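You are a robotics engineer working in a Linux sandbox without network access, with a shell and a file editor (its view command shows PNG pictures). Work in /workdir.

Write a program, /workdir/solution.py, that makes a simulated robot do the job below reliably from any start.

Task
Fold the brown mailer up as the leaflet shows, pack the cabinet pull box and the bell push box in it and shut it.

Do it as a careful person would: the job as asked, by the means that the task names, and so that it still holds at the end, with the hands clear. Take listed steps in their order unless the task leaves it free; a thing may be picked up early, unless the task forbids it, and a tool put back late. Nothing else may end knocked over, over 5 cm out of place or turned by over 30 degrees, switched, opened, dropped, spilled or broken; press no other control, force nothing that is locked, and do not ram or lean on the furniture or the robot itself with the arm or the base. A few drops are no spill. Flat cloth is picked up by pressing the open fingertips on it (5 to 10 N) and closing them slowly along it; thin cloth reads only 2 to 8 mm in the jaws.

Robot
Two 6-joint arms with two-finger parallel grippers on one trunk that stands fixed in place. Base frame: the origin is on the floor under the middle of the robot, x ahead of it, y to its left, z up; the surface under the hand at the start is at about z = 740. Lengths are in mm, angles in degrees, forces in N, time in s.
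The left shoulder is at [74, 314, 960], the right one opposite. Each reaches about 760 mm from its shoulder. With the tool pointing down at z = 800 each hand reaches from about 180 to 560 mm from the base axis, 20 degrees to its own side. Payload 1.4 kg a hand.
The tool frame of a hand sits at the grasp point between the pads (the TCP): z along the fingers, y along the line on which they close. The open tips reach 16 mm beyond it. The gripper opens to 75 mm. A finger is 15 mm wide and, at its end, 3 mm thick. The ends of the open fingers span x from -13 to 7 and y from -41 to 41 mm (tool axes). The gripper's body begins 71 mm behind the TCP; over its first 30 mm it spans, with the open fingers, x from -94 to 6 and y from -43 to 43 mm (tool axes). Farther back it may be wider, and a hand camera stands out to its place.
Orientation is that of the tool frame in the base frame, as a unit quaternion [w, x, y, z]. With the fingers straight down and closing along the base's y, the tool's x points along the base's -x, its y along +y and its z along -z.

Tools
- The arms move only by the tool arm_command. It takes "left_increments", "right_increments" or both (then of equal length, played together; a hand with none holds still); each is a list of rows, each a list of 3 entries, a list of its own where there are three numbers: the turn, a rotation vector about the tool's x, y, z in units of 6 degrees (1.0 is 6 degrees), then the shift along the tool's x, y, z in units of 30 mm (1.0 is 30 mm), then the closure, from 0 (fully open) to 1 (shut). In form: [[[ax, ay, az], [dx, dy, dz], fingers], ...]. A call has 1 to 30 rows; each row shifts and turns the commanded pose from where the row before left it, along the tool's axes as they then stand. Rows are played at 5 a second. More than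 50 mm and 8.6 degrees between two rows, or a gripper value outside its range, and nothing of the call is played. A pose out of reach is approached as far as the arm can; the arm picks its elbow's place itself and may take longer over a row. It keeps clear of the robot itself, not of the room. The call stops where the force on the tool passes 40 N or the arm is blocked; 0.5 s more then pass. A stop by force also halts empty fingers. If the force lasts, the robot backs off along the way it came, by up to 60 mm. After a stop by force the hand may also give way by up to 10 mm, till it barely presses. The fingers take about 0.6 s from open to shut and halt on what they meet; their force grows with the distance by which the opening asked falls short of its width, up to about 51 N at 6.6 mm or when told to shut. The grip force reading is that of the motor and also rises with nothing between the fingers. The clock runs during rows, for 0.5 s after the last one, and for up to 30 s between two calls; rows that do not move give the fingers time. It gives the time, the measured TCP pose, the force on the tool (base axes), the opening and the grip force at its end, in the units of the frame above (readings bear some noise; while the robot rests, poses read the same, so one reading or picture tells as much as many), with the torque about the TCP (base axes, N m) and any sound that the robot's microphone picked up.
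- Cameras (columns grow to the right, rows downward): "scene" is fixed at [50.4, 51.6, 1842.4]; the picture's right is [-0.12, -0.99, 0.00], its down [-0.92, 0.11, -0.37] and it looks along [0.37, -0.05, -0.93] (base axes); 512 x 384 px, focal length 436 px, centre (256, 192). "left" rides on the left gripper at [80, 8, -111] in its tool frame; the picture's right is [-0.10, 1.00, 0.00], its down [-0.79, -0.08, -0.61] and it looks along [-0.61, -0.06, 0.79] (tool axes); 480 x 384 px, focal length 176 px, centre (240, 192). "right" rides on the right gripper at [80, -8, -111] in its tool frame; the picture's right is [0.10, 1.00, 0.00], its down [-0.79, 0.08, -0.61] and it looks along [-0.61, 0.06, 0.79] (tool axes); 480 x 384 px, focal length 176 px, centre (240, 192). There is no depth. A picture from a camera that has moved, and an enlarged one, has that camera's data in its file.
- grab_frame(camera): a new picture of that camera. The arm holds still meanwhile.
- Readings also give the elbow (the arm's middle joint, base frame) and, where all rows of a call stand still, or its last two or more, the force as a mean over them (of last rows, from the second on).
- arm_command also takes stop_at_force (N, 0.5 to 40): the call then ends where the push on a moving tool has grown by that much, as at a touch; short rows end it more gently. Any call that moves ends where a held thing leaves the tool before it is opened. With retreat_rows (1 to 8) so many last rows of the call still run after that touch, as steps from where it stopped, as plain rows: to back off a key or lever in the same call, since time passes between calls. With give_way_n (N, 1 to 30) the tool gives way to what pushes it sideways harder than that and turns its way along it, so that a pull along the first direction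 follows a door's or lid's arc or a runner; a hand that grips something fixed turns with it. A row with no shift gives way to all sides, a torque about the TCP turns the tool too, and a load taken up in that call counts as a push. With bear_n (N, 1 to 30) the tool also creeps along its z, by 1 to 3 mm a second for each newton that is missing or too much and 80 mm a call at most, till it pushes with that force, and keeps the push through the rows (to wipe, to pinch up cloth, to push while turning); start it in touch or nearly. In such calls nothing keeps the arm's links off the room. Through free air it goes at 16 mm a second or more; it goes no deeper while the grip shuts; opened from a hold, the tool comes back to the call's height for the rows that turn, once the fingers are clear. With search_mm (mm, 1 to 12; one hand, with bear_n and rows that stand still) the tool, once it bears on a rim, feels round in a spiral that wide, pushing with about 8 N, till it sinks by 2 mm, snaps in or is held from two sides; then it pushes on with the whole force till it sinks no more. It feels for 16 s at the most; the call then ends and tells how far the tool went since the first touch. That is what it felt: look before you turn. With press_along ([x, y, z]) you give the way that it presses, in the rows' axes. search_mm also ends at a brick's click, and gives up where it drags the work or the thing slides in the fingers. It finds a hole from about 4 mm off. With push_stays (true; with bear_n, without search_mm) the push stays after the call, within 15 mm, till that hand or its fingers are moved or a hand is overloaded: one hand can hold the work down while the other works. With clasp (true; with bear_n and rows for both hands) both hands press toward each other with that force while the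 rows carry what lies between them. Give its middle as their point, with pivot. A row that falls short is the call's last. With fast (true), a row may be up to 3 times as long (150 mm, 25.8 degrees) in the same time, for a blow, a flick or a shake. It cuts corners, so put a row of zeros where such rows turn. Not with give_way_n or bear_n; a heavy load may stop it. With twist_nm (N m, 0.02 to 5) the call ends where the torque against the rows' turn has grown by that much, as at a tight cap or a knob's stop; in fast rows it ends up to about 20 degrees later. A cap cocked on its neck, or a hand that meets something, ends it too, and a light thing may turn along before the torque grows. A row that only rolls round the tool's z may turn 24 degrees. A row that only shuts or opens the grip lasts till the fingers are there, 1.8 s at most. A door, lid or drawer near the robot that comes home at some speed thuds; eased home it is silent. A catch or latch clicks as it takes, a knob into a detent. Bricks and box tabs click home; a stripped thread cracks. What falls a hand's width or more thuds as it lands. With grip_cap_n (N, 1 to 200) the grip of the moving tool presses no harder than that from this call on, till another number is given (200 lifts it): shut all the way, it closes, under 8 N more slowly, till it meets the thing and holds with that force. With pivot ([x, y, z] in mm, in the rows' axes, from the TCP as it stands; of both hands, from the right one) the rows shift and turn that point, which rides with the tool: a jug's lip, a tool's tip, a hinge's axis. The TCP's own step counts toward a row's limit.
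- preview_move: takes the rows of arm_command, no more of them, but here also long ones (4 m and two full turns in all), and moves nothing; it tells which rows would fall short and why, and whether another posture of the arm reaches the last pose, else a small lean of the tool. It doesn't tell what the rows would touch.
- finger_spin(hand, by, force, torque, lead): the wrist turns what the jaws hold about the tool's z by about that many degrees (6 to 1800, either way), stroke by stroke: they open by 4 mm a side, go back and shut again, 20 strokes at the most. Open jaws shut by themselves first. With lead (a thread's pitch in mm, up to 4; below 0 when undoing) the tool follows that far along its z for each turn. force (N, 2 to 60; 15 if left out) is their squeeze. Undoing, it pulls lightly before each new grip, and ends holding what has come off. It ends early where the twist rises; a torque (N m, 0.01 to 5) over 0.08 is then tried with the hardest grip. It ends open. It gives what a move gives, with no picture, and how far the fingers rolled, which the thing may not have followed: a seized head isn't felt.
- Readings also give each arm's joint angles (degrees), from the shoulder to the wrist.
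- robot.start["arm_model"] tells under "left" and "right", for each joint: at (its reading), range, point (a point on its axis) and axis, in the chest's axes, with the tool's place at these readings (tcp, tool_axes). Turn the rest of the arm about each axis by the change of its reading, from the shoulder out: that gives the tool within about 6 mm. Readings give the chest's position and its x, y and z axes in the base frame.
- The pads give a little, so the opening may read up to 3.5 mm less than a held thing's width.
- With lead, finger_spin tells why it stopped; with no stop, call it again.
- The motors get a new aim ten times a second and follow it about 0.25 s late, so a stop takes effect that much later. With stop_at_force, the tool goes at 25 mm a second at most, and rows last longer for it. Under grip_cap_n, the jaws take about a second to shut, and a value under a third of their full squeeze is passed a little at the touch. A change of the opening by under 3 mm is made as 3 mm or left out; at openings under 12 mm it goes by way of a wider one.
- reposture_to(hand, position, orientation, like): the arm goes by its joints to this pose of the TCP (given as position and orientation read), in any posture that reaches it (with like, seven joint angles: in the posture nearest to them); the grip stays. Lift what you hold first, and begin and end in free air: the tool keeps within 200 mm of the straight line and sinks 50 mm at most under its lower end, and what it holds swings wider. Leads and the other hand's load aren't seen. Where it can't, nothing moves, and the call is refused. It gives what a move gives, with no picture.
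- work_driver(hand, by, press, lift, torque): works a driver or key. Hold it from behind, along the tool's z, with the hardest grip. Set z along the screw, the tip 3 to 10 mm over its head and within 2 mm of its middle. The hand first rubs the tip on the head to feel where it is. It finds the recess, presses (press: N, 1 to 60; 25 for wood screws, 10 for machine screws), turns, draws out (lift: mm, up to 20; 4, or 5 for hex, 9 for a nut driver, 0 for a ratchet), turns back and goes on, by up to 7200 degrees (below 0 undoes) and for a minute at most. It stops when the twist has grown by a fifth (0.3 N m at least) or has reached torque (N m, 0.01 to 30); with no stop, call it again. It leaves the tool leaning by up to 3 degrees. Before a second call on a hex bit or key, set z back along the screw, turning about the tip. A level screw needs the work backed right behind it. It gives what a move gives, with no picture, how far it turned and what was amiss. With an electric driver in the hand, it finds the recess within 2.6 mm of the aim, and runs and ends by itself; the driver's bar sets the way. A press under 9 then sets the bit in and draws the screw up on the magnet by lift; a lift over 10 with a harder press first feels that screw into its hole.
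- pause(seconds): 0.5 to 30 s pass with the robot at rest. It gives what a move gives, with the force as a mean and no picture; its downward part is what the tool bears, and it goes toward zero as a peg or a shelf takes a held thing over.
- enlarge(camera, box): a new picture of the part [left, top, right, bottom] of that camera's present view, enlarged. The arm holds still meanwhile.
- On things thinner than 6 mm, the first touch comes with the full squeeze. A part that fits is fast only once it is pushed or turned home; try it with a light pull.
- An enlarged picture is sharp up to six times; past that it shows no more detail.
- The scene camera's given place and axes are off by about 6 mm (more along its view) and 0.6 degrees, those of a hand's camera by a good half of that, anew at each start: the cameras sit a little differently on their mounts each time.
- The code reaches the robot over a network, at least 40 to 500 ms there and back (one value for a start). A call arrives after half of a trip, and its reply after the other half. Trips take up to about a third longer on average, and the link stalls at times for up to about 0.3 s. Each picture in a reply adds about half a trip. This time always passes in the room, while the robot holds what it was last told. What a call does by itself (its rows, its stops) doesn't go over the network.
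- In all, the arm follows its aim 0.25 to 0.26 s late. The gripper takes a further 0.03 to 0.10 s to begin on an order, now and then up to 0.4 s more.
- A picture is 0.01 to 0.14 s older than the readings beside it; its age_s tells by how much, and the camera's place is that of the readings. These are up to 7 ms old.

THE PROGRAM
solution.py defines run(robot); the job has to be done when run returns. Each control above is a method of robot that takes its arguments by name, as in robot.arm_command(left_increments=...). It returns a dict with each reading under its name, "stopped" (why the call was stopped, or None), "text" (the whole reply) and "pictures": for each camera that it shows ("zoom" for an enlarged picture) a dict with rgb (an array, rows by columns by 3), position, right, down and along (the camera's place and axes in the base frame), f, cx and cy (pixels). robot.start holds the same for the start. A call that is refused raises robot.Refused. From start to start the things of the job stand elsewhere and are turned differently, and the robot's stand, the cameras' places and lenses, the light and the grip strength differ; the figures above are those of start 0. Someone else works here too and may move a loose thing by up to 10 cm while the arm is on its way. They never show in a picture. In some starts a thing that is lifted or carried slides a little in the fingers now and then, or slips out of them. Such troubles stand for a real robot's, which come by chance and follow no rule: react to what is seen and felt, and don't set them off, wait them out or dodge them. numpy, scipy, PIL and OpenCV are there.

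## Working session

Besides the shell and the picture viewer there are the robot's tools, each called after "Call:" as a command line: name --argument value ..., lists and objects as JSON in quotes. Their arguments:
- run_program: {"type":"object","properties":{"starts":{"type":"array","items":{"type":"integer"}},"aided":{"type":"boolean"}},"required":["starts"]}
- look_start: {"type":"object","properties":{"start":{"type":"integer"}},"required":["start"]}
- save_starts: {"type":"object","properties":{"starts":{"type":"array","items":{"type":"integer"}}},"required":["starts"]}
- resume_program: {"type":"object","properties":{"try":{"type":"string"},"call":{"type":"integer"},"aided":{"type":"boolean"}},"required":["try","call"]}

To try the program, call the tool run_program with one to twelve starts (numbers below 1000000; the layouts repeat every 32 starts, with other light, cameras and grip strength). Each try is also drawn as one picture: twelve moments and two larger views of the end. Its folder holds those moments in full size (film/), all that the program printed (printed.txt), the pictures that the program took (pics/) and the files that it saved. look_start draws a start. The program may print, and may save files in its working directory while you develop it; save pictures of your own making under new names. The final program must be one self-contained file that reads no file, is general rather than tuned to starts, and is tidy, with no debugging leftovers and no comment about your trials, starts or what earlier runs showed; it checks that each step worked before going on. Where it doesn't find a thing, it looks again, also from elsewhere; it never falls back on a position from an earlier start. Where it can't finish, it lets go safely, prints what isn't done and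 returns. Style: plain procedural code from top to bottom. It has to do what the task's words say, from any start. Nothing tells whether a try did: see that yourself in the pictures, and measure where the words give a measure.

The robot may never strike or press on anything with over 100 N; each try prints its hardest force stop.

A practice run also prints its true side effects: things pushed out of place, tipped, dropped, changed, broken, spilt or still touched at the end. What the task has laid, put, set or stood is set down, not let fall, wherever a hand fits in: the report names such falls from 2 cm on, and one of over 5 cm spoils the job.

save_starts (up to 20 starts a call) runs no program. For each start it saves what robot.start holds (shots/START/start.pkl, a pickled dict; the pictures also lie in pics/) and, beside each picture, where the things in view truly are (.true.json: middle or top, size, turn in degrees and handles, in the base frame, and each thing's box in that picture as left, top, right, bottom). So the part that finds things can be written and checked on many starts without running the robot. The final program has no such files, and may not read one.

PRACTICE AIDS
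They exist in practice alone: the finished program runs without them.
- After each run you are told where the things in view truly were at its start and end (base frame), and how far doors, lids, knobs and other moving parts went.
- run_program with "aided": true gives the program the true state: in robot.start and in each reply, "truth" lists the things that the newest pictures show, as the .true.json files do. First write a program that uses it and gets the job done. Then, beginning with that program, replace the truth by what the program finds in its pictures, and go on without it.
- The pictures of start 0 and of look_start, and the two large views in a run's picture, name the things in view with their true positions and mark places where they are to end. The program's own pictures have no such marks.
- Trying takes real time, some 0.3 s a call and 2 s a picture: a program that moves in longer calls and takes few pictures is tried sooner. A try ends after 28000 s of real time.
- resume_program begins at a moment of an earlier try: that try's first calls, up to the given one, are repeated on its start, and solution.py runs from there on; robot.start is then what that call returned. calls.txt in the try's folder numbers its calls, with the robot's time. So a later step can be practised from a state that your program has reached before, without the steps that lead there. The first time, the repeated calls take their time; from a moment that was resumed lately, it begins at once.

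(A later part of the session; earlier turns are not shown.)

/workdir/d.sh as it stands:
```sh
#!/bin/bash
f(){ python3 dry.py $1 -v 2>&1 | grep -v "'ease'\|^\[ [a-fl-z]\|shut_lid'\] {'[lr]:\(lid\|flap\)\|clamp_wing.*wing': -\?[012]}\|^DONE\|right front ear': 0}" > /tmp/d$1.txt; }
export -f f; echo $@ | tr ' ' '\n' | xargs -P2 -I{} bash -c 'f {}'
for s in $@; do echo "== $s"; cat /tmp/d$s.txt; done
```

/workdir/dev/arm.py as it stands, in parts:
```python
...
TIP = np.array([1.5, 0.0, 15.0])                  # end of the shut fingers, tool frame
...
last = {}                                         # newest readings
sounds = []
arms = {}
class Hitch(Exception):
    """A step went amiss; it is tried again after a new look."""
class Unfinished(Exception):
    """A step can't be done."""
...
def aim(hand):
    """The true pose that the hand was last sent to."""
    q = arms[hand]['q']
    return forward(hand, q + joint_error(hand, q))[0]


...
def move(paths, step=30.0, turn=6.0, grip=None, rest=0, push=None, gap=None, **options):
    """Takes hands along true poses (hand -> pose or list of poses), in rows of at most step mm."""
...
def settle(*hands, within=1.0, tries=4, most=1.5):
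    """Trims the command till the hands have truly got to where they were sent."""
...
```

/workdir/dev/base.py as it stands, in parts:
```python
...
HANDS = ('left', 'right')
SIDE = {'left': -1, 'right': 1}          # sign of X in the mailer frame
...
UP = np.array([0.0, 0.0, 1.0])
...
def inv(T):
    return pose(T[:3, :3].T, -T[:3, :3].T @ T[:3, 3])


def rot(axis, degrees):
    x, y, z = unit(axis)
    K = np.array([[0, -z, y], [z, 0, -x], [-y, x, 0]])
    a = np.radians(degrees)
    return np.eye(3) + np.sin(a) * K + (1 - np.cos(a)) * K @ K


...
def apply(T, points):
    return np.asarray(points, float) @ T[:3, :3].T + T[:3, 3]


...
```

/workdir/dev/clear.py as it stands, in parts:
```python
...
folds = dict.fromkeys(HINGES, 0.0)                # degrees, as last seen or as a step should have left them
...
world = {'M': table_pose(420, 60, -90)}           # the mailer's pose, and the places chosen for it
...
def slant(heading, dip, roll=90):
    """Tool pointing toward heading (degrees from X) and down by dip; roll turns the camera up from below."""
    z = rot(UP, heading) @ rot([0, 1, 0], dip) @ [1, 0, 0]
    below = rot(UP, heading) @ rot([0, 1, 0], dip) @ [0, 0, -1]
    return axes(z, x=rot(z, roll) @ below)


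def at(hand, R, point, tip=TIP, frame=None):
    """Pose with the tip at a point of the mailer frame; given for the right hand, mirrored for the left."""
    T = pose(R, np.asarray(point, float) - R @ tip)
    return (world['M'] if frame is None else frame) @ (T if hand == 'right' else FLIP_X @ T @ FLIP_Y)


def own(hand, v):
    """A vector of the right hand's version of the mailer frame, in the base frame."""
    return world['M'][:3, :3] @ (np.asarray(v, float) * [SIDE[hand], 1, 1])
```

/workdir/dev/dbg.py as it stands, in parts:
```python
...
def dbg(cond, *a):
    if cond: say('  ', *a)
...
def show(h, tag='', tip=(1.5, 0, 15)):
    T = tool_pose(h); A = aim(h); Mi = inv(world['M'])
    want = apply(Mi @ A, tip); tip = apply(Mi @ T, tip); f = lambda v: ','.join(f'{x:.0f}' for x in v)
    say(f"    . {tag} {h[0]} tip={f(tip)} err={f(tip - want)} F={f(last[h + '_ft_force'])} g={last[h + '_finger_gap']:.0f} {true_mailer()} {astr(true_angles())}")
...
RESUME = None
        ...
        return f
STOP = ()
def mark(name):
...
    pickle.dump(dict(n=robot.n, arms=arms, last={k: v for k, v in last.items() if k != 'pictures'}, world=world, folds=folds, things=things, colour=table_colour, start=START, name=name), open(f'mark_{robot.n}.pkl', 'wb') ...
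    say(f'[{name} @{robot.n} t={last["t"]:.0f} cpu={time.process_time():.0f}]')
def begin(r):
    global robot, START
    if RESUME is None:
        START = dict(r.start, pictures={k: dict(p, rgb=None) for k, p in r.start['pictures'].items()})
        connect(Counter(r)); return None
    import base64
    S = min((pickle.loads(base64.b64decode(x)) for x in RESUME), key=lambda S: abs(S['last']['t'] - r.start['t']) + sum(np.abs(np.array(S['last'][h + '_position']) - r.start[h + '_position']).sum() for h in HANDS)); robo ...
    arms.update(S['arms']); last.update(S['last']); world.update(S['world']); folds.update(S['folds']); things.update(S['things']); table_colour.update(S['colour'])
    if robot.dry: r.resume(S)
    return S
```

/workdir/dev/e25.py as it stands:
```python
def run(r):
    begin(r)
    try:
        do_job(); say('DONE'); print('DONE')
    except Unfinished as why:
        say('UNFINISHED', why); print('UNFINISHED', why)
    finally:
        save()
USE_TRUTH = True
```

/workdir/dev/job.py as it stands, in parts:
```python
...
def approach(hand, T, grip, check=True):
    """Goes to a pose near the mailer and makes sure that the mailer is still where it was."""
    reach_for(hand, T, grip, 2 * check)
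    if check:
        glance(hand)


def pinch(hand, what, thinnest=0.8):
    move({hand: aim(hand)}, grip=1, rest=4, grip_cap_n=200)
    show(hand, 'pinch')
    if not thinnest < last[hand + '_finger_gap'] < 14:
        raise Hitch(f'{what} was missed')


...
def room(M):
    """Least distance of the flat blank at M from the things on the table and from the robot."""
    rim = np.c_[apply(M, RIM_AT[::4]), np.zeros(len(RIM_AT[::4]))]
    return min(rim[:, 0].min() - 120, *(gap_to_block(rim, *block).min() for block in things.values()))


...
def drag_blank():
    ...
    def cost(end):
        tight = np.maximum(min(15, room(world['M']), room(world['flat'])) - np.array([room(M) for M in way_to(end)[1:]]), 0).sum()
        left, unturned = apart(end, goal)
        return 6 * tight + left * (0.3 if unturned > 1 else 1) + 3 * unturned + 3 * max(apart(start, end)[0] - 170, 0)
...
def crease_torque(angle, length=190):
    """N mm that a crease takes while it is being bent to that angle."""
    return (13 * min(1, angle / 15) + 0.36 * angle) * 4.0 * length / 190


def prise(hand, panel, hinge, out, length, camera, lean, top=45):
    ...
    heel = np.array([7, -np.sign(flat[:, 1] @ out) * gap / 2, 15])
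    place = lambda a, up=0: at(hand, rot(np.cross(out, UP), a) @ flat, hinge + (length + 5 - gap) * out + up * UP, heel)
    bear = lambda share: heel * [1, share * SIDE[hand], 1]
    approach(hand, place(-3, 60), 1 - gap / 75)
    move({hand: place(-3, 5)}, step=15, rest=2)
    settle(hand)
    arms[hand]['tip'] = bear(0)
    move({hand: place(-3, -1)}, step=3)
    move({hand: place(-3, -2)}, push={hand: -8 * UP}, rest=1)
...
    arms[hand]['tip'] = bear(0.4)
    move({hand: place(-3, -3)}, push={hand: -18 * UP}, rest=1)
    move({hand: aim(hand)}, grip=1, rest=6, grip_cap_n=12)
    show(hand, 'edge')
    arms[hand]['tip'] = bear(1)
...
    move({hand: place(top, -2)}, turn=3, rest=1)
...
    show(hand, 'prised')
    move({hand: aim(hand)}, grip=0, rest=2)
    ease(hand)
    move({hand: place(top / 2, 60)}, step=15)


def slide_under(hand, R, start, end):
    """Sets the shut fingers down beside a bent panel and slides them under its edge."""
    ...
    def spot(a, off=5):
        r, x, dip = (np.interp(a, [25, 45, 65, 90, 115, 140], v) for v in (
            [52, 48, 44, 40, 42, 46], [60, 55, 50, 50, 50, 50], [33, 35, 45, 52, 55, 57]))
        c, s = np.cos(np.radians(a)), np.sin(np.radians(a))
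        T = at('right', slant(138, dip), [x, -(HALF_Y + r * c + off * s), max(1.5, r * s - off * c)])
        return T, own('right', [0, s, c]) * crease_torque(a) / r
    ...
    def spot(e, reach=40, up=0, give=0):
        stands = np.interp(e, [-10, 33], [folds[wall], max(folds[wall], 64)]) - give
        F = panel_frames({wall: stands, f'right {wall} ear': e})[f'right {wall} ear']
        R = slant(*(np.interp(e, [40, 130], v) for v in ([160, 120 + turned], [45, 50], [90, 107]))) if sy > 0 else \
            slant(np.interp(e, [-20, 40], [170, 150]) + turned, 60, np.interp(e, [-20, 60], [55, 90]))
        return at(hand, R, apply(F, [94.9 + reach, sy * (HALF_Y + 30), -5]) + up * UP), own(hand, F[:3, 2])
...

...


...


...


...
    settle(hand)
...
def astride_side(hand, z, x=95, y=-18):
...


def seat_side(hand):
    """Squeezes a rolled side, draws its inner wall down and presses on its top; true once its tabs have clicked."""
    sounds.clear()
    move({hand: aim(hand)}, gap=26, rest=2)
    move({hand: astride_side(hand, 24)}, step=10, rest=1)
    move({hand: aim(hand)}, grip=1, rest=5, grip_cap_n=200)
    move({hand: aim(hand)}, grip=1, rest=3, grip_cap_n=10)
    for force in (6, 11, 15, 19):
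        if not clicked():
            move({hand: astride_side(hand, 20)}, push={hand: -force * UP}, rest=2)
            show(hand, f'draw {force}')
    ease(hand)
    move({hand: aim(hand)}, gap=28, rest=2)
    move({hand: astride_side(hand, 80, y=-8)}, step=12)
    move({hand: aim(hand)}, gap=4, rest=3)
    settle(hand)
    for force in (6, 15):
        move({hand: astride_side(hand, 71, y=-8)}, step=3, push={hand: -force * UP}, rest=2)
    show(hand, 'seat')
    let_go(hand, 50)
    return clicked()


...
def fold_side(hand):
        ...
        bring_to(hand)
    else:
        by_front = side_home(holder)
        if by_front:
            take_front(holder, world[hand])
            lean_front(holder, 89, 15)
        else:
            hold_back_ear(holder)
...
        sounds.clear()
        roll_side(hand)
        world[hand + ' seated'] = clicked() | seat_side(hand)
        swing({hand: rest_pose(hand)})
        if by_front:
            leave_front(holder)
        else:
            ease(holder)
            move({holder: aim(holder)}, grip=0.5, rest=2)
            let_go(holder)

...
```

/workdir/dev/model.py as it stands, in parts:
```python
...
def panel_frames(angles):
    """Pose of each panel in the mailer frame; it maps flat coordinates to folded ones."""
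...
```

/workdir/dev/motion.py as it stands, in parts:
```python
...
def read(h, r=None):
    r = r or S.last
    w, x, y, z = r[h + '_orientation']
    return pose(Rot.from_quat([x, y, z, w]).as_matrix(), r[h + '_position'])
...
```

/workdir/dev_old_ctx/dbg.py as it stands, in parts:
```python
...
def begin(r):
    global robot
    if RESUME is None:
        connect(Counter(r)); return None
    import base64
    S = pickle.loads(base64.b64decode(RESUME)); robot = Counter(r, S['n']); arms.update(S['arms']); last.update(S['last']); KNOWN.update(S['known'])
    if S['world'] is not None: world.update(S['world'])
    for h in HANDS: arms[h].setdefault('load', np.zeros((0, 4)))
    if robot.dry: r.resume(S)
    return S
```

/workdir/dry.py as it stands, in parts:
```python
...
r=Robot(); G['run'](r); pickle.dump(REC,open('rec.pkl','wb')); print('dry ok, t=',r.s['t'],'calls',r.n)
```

```bash
cd /workdir; grep -v "cabi true\|bell true" runs/053_start8/trace.txt | cut -c1-150 | head -40; grep -n "^def fold_ear" -A32 dev/job_old.py; grep -n "^def roll_side" -A45 dev/job_old.py
```

```text
   leaflet [ 617. -185.] -111 0.62
   calibration [4, 4] [0.5 0.4 0.9 0.3 0.6 0.7 0.6 0.4] [array([-1.3,  0. ,  0.8,  2.8,  1.6, -1.7]), array([ 2. ,  0.4, -0.2, -0.7,  0.7,  0.4])]
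   leaflet [ 607. -225.] -105 0.51
look #18 0.98 350,209,-86 
   item cabinet pull box [427. 499. 750.] 0.2 6
   item bell push box [ 306. -228.  750.] 0.2 6
   places [(406.0, 182.0, -48), (430.0, 55.0, -106), (433.0, 6.0, -93)]
[set the cabinet pull box aside @35 t=71 cpu=12]
   park cabinet pull box 0 0 25
    . load l tip=-282,90,7 err=-0,-3,-1 F=0,0,5 g=44 364,196,741,-88,0 
   item cabinet pull box [380. 590. 750.] 0.57 1
look #23 0.98 351,208,-86 
[set the bell push box aside @53 t=114 cpu=13]
   park bell push box 180 0 42
    . load r tip=432,-71,4 err=0,-0,-3 F=1,0,3 g=49 364,196,741,-88,0 
look #28 0.98 351,208,-86 
[move the blank within reach @72 t=152 cpu=15]
   drag [366. 182.] -48 [-60.  95.] [203.   0.] 56
look #31 0.97 352,197,-60 
[move the blank within reach @86 t=172 cpu=20]
   drag [366. 182.] -48 [-60. 190.] [120. -92.] -30
look #34 0.96 364,189,-51 
[move the blank within reach @100 t=195 cpu=21]
   drag [364. 184.] -51 [-60. 190.] [120. -92.] -32
look #37 0.96 366,190,-51 
[move the blank within reach @114 t=213 cpu=22]
   drag [364. 184.] -51 [-60. 190.] [120. -92.] -32
look #40 0.96 367,190,-51 
[move the blank within reach @128 t=232 cpu=23]
   drag [364. 184.] -51 [-60. 190.] [120. -92.] -32
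look #43 0.96 367,190,-51 
[move the blank within reach @142 t=250 cpu=24]
   drag [364. 184.] -51 [-60. 190.] [120. -92.] -32
look #46 0.96 367,190,-51 
[move the blank within reach @156 t=268 cpu=25]
   drag [364. 184.] -51 [-60. 190.] [120. -92.] -32
look #49 0.96 368,190,-51 
[move the blank within reach @170 t=286 cpu=26]
   drag [364. 184.] -51 [-60. 190.] [120. -92.] -32
look #52 0.96 368,190,-51 
246:def fold_ear(hand, wall):
247-    """Sweeps an ear round till it lies against its wall, so that it springs back square."""
248-    sy = 1 if wall == 'back' else -1
249-    def spot(e, reach=40, up=0, give=0):
250-        stands = world['angles'][wall]
251-        stands = np.interp(e, [-10, 33], [stands, max(stands, 64)]) - give
252-        F = panel_frames({wall: stands, f'right {wall} ear': e})[f'right {wall} ear']
253-        R = slant(*(np.interp(e, [40, 130], v) for v in ([180, 120], [45, 50], [90, 110]))) if sy > 0 else \
254-            slant(np.interp(e, [-20, 40], [170, 150]), 60, np.interp(e, [-20, 60], [55, 90]))
255-        return at(hand, R, apply(F, [94.9 + reach, sy * (HALF_Y + 30), -5]) + up * UP), own(hand, F[:3, 2])
256-    first = min(30, world['angles'].get(f'{hand} {wall} ear', 0)) - 25
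257-    arms[hand]['tip'] = TIP
258-    swing({hand: shifted(spot(first, 75 if sy > 0 else 45, 30)[0], (0 if sy > 0 else 50) * UP)}, grip=1)
259-    move({hand: spot(first)[0]}, step=15)
260-    for e in range(33 * (first > -5), 166, 33):
261-        move({hand: [spot(e - 16)[0], spot(e)[0]]}, step=10, turn=5, push={hand: spot(e)[1] * crease_torque(e, 60) / 40})
262-    move({hand: spot(175, give=8 * (sy > 0))[0]}, step=5, rest=10)
263-    show(hand, wall + ' ear', world['M'])
264-    move({hand: [spot(130)[0], spot(100)[0], spot(70)[0]]}, step=12, push={hand: 0 * UP})
265-    move({hand: spot(70, 40, 70)[0]}, step=20)
266-
267-
268-def hold_back_ear(hand):
269-    """Takes a back ear between the fingers and presses it down, which stands the back wall upright."""
270-    wall, ear = world['angles']['back'], world['angles'][hand + ' back ear']
271-    def grip(wall, ear, up=0):
272-        F = panel_frames({'back': wall, 'right back ear': ear})['right back ear']
273-        R = F[:3, :3] @ panel_frames({'back': 90, 'right back ear': 90})['right back ear'][:3, :3].T
274-        return at(hand, R @ slant(90, 42, 0), apply(F, [94.9 + 38, HALF_Y + 30, 0]) + up * UP)
275-    arms[hand]['tip'] = TIP
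276-    swing({hand: grip(wall, ear, 70)}, grip=0.5)
277-    move({hand: grip(wall, ear)}, step=15, rest=1)
278-    settle(hand)
284:def roll_side(hand):
285-    """Lifts a side, rolls it over the ears between the open fingers and squeezes it home."""
286-    slide_under(hand, slant(180, 33), (254, -15), (222, -15))
287-    for outer, top, inner, reach, dip, force in (
288-            (20, 6, 25, 52, 33, 2), (45, 10, 36, 50, 33, 2), (68, 10, 42, 48, 33, 2), (86, 12, 46, 46, 33, 2),
289-            (55, 0, 18, 36, 33, 0), (52, 0, 18, 16, 30, 0), (75, 6, 26, 16, 30, 2), (88, 14, 40, 16, 30, 7),
290-            (88, 45, 42, 20, 33, 7), (88, 80, 45, 28, 45, 6), (87, 92, 48, 38, 62, 4), (86, 95, 58, 44, 78, 2), (87, 95, 68, 42, 90, 0)):
291-        F = panel_frames({'right outer': outer, 'right top': top, 'right inner': inner})['right inner']
292-        tip = apply(F, [172 + reach, -15 - outer / 12, -3])
293-        gap = 0 if top < 40 else min(75, (103 - tip[0]) / np.sin(np.radians(dip)))
294-        R = slant(180, dip) @ rot([0, 1, 0], np.interp(outer, [20, 50], [0, -22]))
295-        upper = np.array([1.5, np.sign(R[2, 1] - R[0, 1]) * gap / 2, 15])
296-        arms[hand]['tip'] = upper * [1, SIDE[hand], 1]
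297-        move({hand: at(hand, R, tip, upper)}, step=8, turn=3, gap=gap, push={hand: own(hand, F[:3, 2]) * force}, rest=1)
298-        show(hand, f'{outer},{top},{inner}', world['M'], arms[hand]['tip'])
299-    arms[hand]['tip'] = TIP
300-    deep = lambda x: at(hand, R, [x, -20, 13])
301-    move({hand: aim(hand)}, gap=32, rest=1)
302-    move({hand: deep(89)}, step=5, rest=1); show(hand, 'deep', world['M'])
303-    move({hand: deep(95)}, step=1.5, gap=12, rest=1)
304-    move({hand: deep(95)}, grip=1, rest=6, grip_cap_n=200); show(hand, 'squeeze', world['M'])
305-    if not 6 < last[hand + '_finger_gap'] < 12:
306-        return False
307-    follow(hand, deep(95))
308-    top = lambda z: at(hand, R, [95, -10, z])
309-    move({hand: deep(95)}, gap=26, rest=1)
310-    move({hand: top(80)}, step=12); show(hand, 'up', world['M'])
311-    move({hand: top(80)}, gap=4, rest=3)
312-    settle(hand); show(hand, 'over', world['M'])
313-    last.pop('heard', None)
314-    move({hand: top(71)}, step=3)
315-    for f in (6, 14):
316-        move({hand: top(71)}, push={hand: -f * UP}, rest=2); show(hand, 'seat', world['M'])
317-    move({hand: top(71)}, push={hand: 0 * UP})
318-    move({hand: top(120)}, step=15)
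319-    return 'click' in last.get('heard', '')
320-
321-
322-def pack(hand, start, width, spot, tilt, along):
323-    """Picks a box up and sets it on the mailer's floor, leaning away from the lid."""
324-    upright = lambda lean: rot([0, 1, 0], lean) @ axes([0, 0, -1], x=[1, 0, 0])
325-    pick = lambda turn, lean: start @ pose(rot(UP, turn), [0, 0, 0]) @ pose(upright(lean), [along, 0, 9] - upright(lean) @ TIP)
326-    height = 1.5 + width / 2 * np.sin(np.radians(tilt)) + 9 * np.cos(np.radians(tilt))
327-    put = lambda lean: at(hand, rot([1, 0, 0], tilt) @ upright(lean), [spot[0] + along, spot[1], height])
328-    turn, lean = max([(turn, lean) for turn in (0, 180) for lean in (0, 10, 20, 30)],
329-                     key=lambda o: min(30, posture(hand, pick(*o))[1], posture(hand, put(o[1]))[1]) - o[1] / 10)
```

```bash
cd /workdir/dev
python3 - <<'E'
s=open('job.py').read()
a=s.index("def roll_side(hand):"); b=s.index("    arms[hand]['tip'] = TIP\n    move({hand: aim(hand)}, gap=32, rest=1)")
s=s[:a]+'''def side_frame(outer, top=0, inner=0):
    return panel_frames({'right outer': outer, 'right top': top, 'right inner': inner})['right inner']


def over_side(dip, tilt=22):
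    """Tool pointing inward and down at a side, leaning away from the lid."""
    return slant(180, dip) @ rot([0, 1, 0], -tilt)


def lift_side(hand):
    """Slides the shut fingers under a side and lifts it, so that it stays half way up."""
    slide_under(hand, over_side(33, 0), (254, -15), (222, -15))
    for *angles, reach, off, force in ((20, 6, 25, 52, 3, 2), (45, 10, 36, 50, 3, 2), (68, 10, 42, 48, 3, 2),
                                       (40, 0, 18, 50, 3, 0), (33, 0, 18, 84, 12, 0)):
        F = side_frame(*angles)
        T = at(hand, over_side(33, np.interp(angles[0], [20, 50], [0, 22])), apply(F, [172 + reach, -18, -off]))
        move({hand: T}, step=10, turn=4, push={hand: own(hand, F[:3, 2]) * force})
        show(hand, f'lift {angles}')
    folds.update({hand + ' outer': 35, hand + ' inner': 20})


def crease_top(hand):
    """Pinches a side across the narrow top and turns the hand; else the inner crease would take the whole fold."""
    def grip(outer, dip, depth):
        crease = apply(side_frame(outer), [165.2, -16, 0])
        return at(hand, over_side(dip), crease + depth * slant(180, dip)[:, 2])
    outer = folds[hand + ' outer']
    dip = outer + 0.6 * (folds[hand + ' top'] + folds[hand + ' inner'])
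    approach(hand, grip(outer, dip, -92), 0.12, check=False)
    move({hand: grip(outer, dip, -10)}, step=15, rest=1)
    move({hand: grip(outer, outer + 6, 5)}, step=6, rest=1)
    settle(hand)
    pinch(hand, 'the side')
    normal = own(hand, side_frame(30)[:3, 2])
    for way in (((30, 45, 5), (28, 62, 4)), ((27, 80, 3), (27, 95, 3)), ((27, 110, 2),)):
        move({hand: [grip(*w) for w in way]}, step=5, turn=3, push={hand: -5 * normal}, rest=3)
        show(hand, f'crease {way[-1]}')
    move({hand: grip(33, 80, 2)}, step=5, turn=4, push={hand: 0 * UP})
    move({hand: aim(hand)}, gap=40, rest=2)
    move({hand: grip(33, 80, -88)}, step=15)
    show(hand, 'creased')
    folds.update({hand + ' outer': 35, hand + ' top': 36, hand + ' inner': 14})


def roll_side(hand):
    """Rolls a side over the ears between the open fingers and squeezes it together."""
    def place(outer, top, inner, reach, dip, clear):
        tip, R = apply(side_frame(outer, top, inner), [172 + reach, -22, -3]), over_side(dip)
        inside = apply(inv(side_frame(outer)), tip)[2]
        gap = min(75, (inside + clear) / np.cos(np.radians(outer - dip)))
        upper = np.array([1.5, np.sign(R[2, 1] - R[0, 1]) * gap / 2, 15])
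        return at(hand, R, tip, upper), gap, upper * [1, SIDE[hand], 1]
    T, gap, _ = place(min(folds[hand + ' outer'], 40) - 12, 33, 12, 52, 33, 28)
    approach(hand, T, 1 - gap / 75, check=False)
    for *way, force in ((40, 38, 18, 50, 33, 22, 2), (60, 42, 24, 44, 33, 16, 2), (80, 48, 28, 38, 33, 8, 3), (88, 60, 34, 32, 36, 5, 5),
                        (88, 80, 42, 32, 46, 5, 5), (87, 92, 48, 38, 62, 5, 4), (86, 95, 58, 44, 78, 4, 2), (87, 95, 68, 42, 90, 3, 0)):
        T, gap, arms[hand]['tip'] = place(*way)
        move({hand: T}, step=8, turn=3, gap=gap, push={hand: own(hand, side_frame(*way[:3])[:3, 2]) * force}, rest=1)
        show(hand, f'roll {way[:3]}', arms[hand]['tip'])
'''+s[b:]
s=s.replace("return at(hand, slant(180, 90) @ rot([0, 1, 0], -22), [x, y, z])","return at(hand, over_side(90), [x, y, z])")
s=s.replace("""        sounds.clear()
        roll_side(hand)
""","""        if folds[hand + ' outer'] < 22:
            lift_side(hand)
        if folds[hand + ' top'] < 24 and folds[hand + ' inner'] < 50:
            crease_top(hand)
        sounds.clear()
        roll_side(hand)
""")
s=s.replace("""push={hand: spot(e)[1] * crease_torque(e, 60) / 40})
""","""push={hand: spot(e)[1] * crease_torque(e, 60) / 40})
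        show(hand, f'ear {e}')
""")
s=s.replace("""    move({hand: spot(first)[0]}, step=15)
""","""    move({hand: spot(first)[0]}, step=15)
    show(hand, 'behind')
""")
s=s.replace("""    move({hand: place(-3, -2)}, push={hand: -8 * UP}, rest=1)
""","""    move({hand: place(-3, -2)}, push={hand: -8 * UP}, rest=1)
    show(hand, 'touch')
""")
s=s.replace("""    if last[hand + '_finger_gap'] > length - 14:
        move({hand: place(top, -2)}, turn=3, rest=1)
        folds[panel] = 12
""","""    if last[hand + '_finger_gap'] < length - 14:
        raise Hitch(f'the edge of the {panel} was missed')
    move({hand: place(top, -2)}, turn=3, rest=1)
    folds[panel] = 18
""")
s=s.replace("np.maximum(min(15, room(world['M'])) - ","np.maximum(min(15, room(world['M']), room(world['flat'])) - ")
open('job.py','w').write(s)
s=open('dbg.py').read()
s=s.replace("""    S = pickle.loads(base64.b64decode(RESUME)); robot""","""    S = min((pickle.loads(base64.b64decode(x)) for x in RESUME), key=lambda S: abs(S['last']['t'] - r.start['t']) + sum(np.abs(np.array(S['last'][h + '_position']) - r.start[h + '_position']).sum() for h in HANDS)); robot""")
s=s.replace("""def mark(name):
""","""STOP = ()
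def mark(name):
    if name.startswith(STOP): raise Unfinished('stop at ' + name)
""")
open('dbg.py','w').write(s)
E
cat > ../b.sh <<'E'
#!/bin/bash
# b.sh "stop prefixes, comma separated" [run:call ...]
cd /workdir/dev; cat base.py model.py arm.py clear.py sight.py job.py dbg.py e25.py > ../solution.py
python3 - "$@" >> ../solution.py <<'P'
import sys,base64,glob
a=sys.argv[1:]
if a and a[0]: print('STOP =',tuple(a[0].split(',')))
if a[1:]: print('RESUME =',[base64.b64encode(open(sorted(glob.glob('/workdir/runs/'+x.split(':')[0]+'*'))[-1]+'/mark_'+x.split(':')[1]+'.pkl','rb').read()).decode() for x in a[1:]])
P
python3 -m py_compile ../solution.py
E
cd ..; ./b.sh; ./d.sh 27 8
```

```text
== 27
   places [(410.0, 110.0, -56), (430.0, 10.0, -90), (442.0, 10.0, -92)]
   park cabinet pull box 0 0 25
   park bell push box 0 24 35
   drag [410. 110.] -56 [-120.   92.] [ 60. -95.] -20
  !! roll the right side in ['roll_side', 'fold_side'] {'r:right inner': -8}
  !! roll the right side in ['roll_side', 'fold_side'] {'r:right inner': -10}
  !! roll the right side in ['roll_side', 'fold_side'] {'r:right inner': -12}
  !! roll the right side in ['roll_side', 'fold_side'] {'r:right inner': -12}
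  !! roll the right side in ['roll_side', 'fold_side'] {'r:right inner': -10}
  !! roll the left side in ['roll_side', 'fold_side'] {'l:left inner': -9}
  !! roll the left side in ['roll_side', 'fold_side'] {'l:left inner': -11}
  !! roll the left side in ['roll_side', 'fold_side'] {'l:left inner': -12}
  !! roll the left side in ['roll_side', 'fold_side'] {'l:left inner': -12}
  !! roll the left side in ['roll_side', 'fold_side'] {'l:left inner': -10}
dry ok, t= 1090.8 calls 476
== 8
   places [(406.0, 182.0, -48), (430.0, 55.0, -106), (424.0, 2.0, -94)]
   park cabinet pull box 0 0 25
   park bell push box 180 0 42
   drag [406. 182.] -48 [-120.   92.] [120. -92.] 61
  !! raise the back wall ['raise_back'] arms,plate,jl,jr [499.  -1.   1.  19.] [  -7.  -19.  174.   -1.   49. -108.] 
  !! fold the right ears in ['fold_ear', 'fold_ears'] arms,plate,jl,jr [107.  10.  39.  45.]  
   !! route right -4 30 21
  !! roll the right side in ['roll_side', 'fold_side'] {'r:right inner': -5}
  !! roll the right side in ['roll_side', 'fold_side'] {'r:right inner': -11}
  !! roll the right side in ['roll_side', 'fold_side'] {'r:right inner': -12}
  !! roll the right side in ['roll_side', 'fold_side'] {'r:right inner': -12}
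  !! roll the right side in ['roll_side', 'fold_side'] {'r:right inner': -12}
  !! roll the left side in ['roll_side', 'fold_side'] {'l:left inner': -9}
  !! roll the left side in ['roll_side', 'fold_side'] {'l:left inner': -11}
  !! roll the left side in ['roll_side', 'fold_side'] {'l:left inner': -12}
  !! roll the left side in ['roll_side', 'fold_side'] {'l:left inner': -12}
  !! roll the left side in ['roll_side', 'fold_side'] {'l:left inner': -10}
  !! shut the lid ['fold_flap', 'ready_lid', 'shut_lid'] arms,plate,jl,jr [153. 101.  28.   2.]  [ 13.  37. 142. -86.  26. -89.]
  !! shut the lid ['fold_flap', 'ready_lid', 'shut_lid'] arms,plate,jl,jr [153. 101.  28.   2.]  [ 13.  37. 142. -86.  26. -89.]
dry ok, t= 1134.7 calls 487
```

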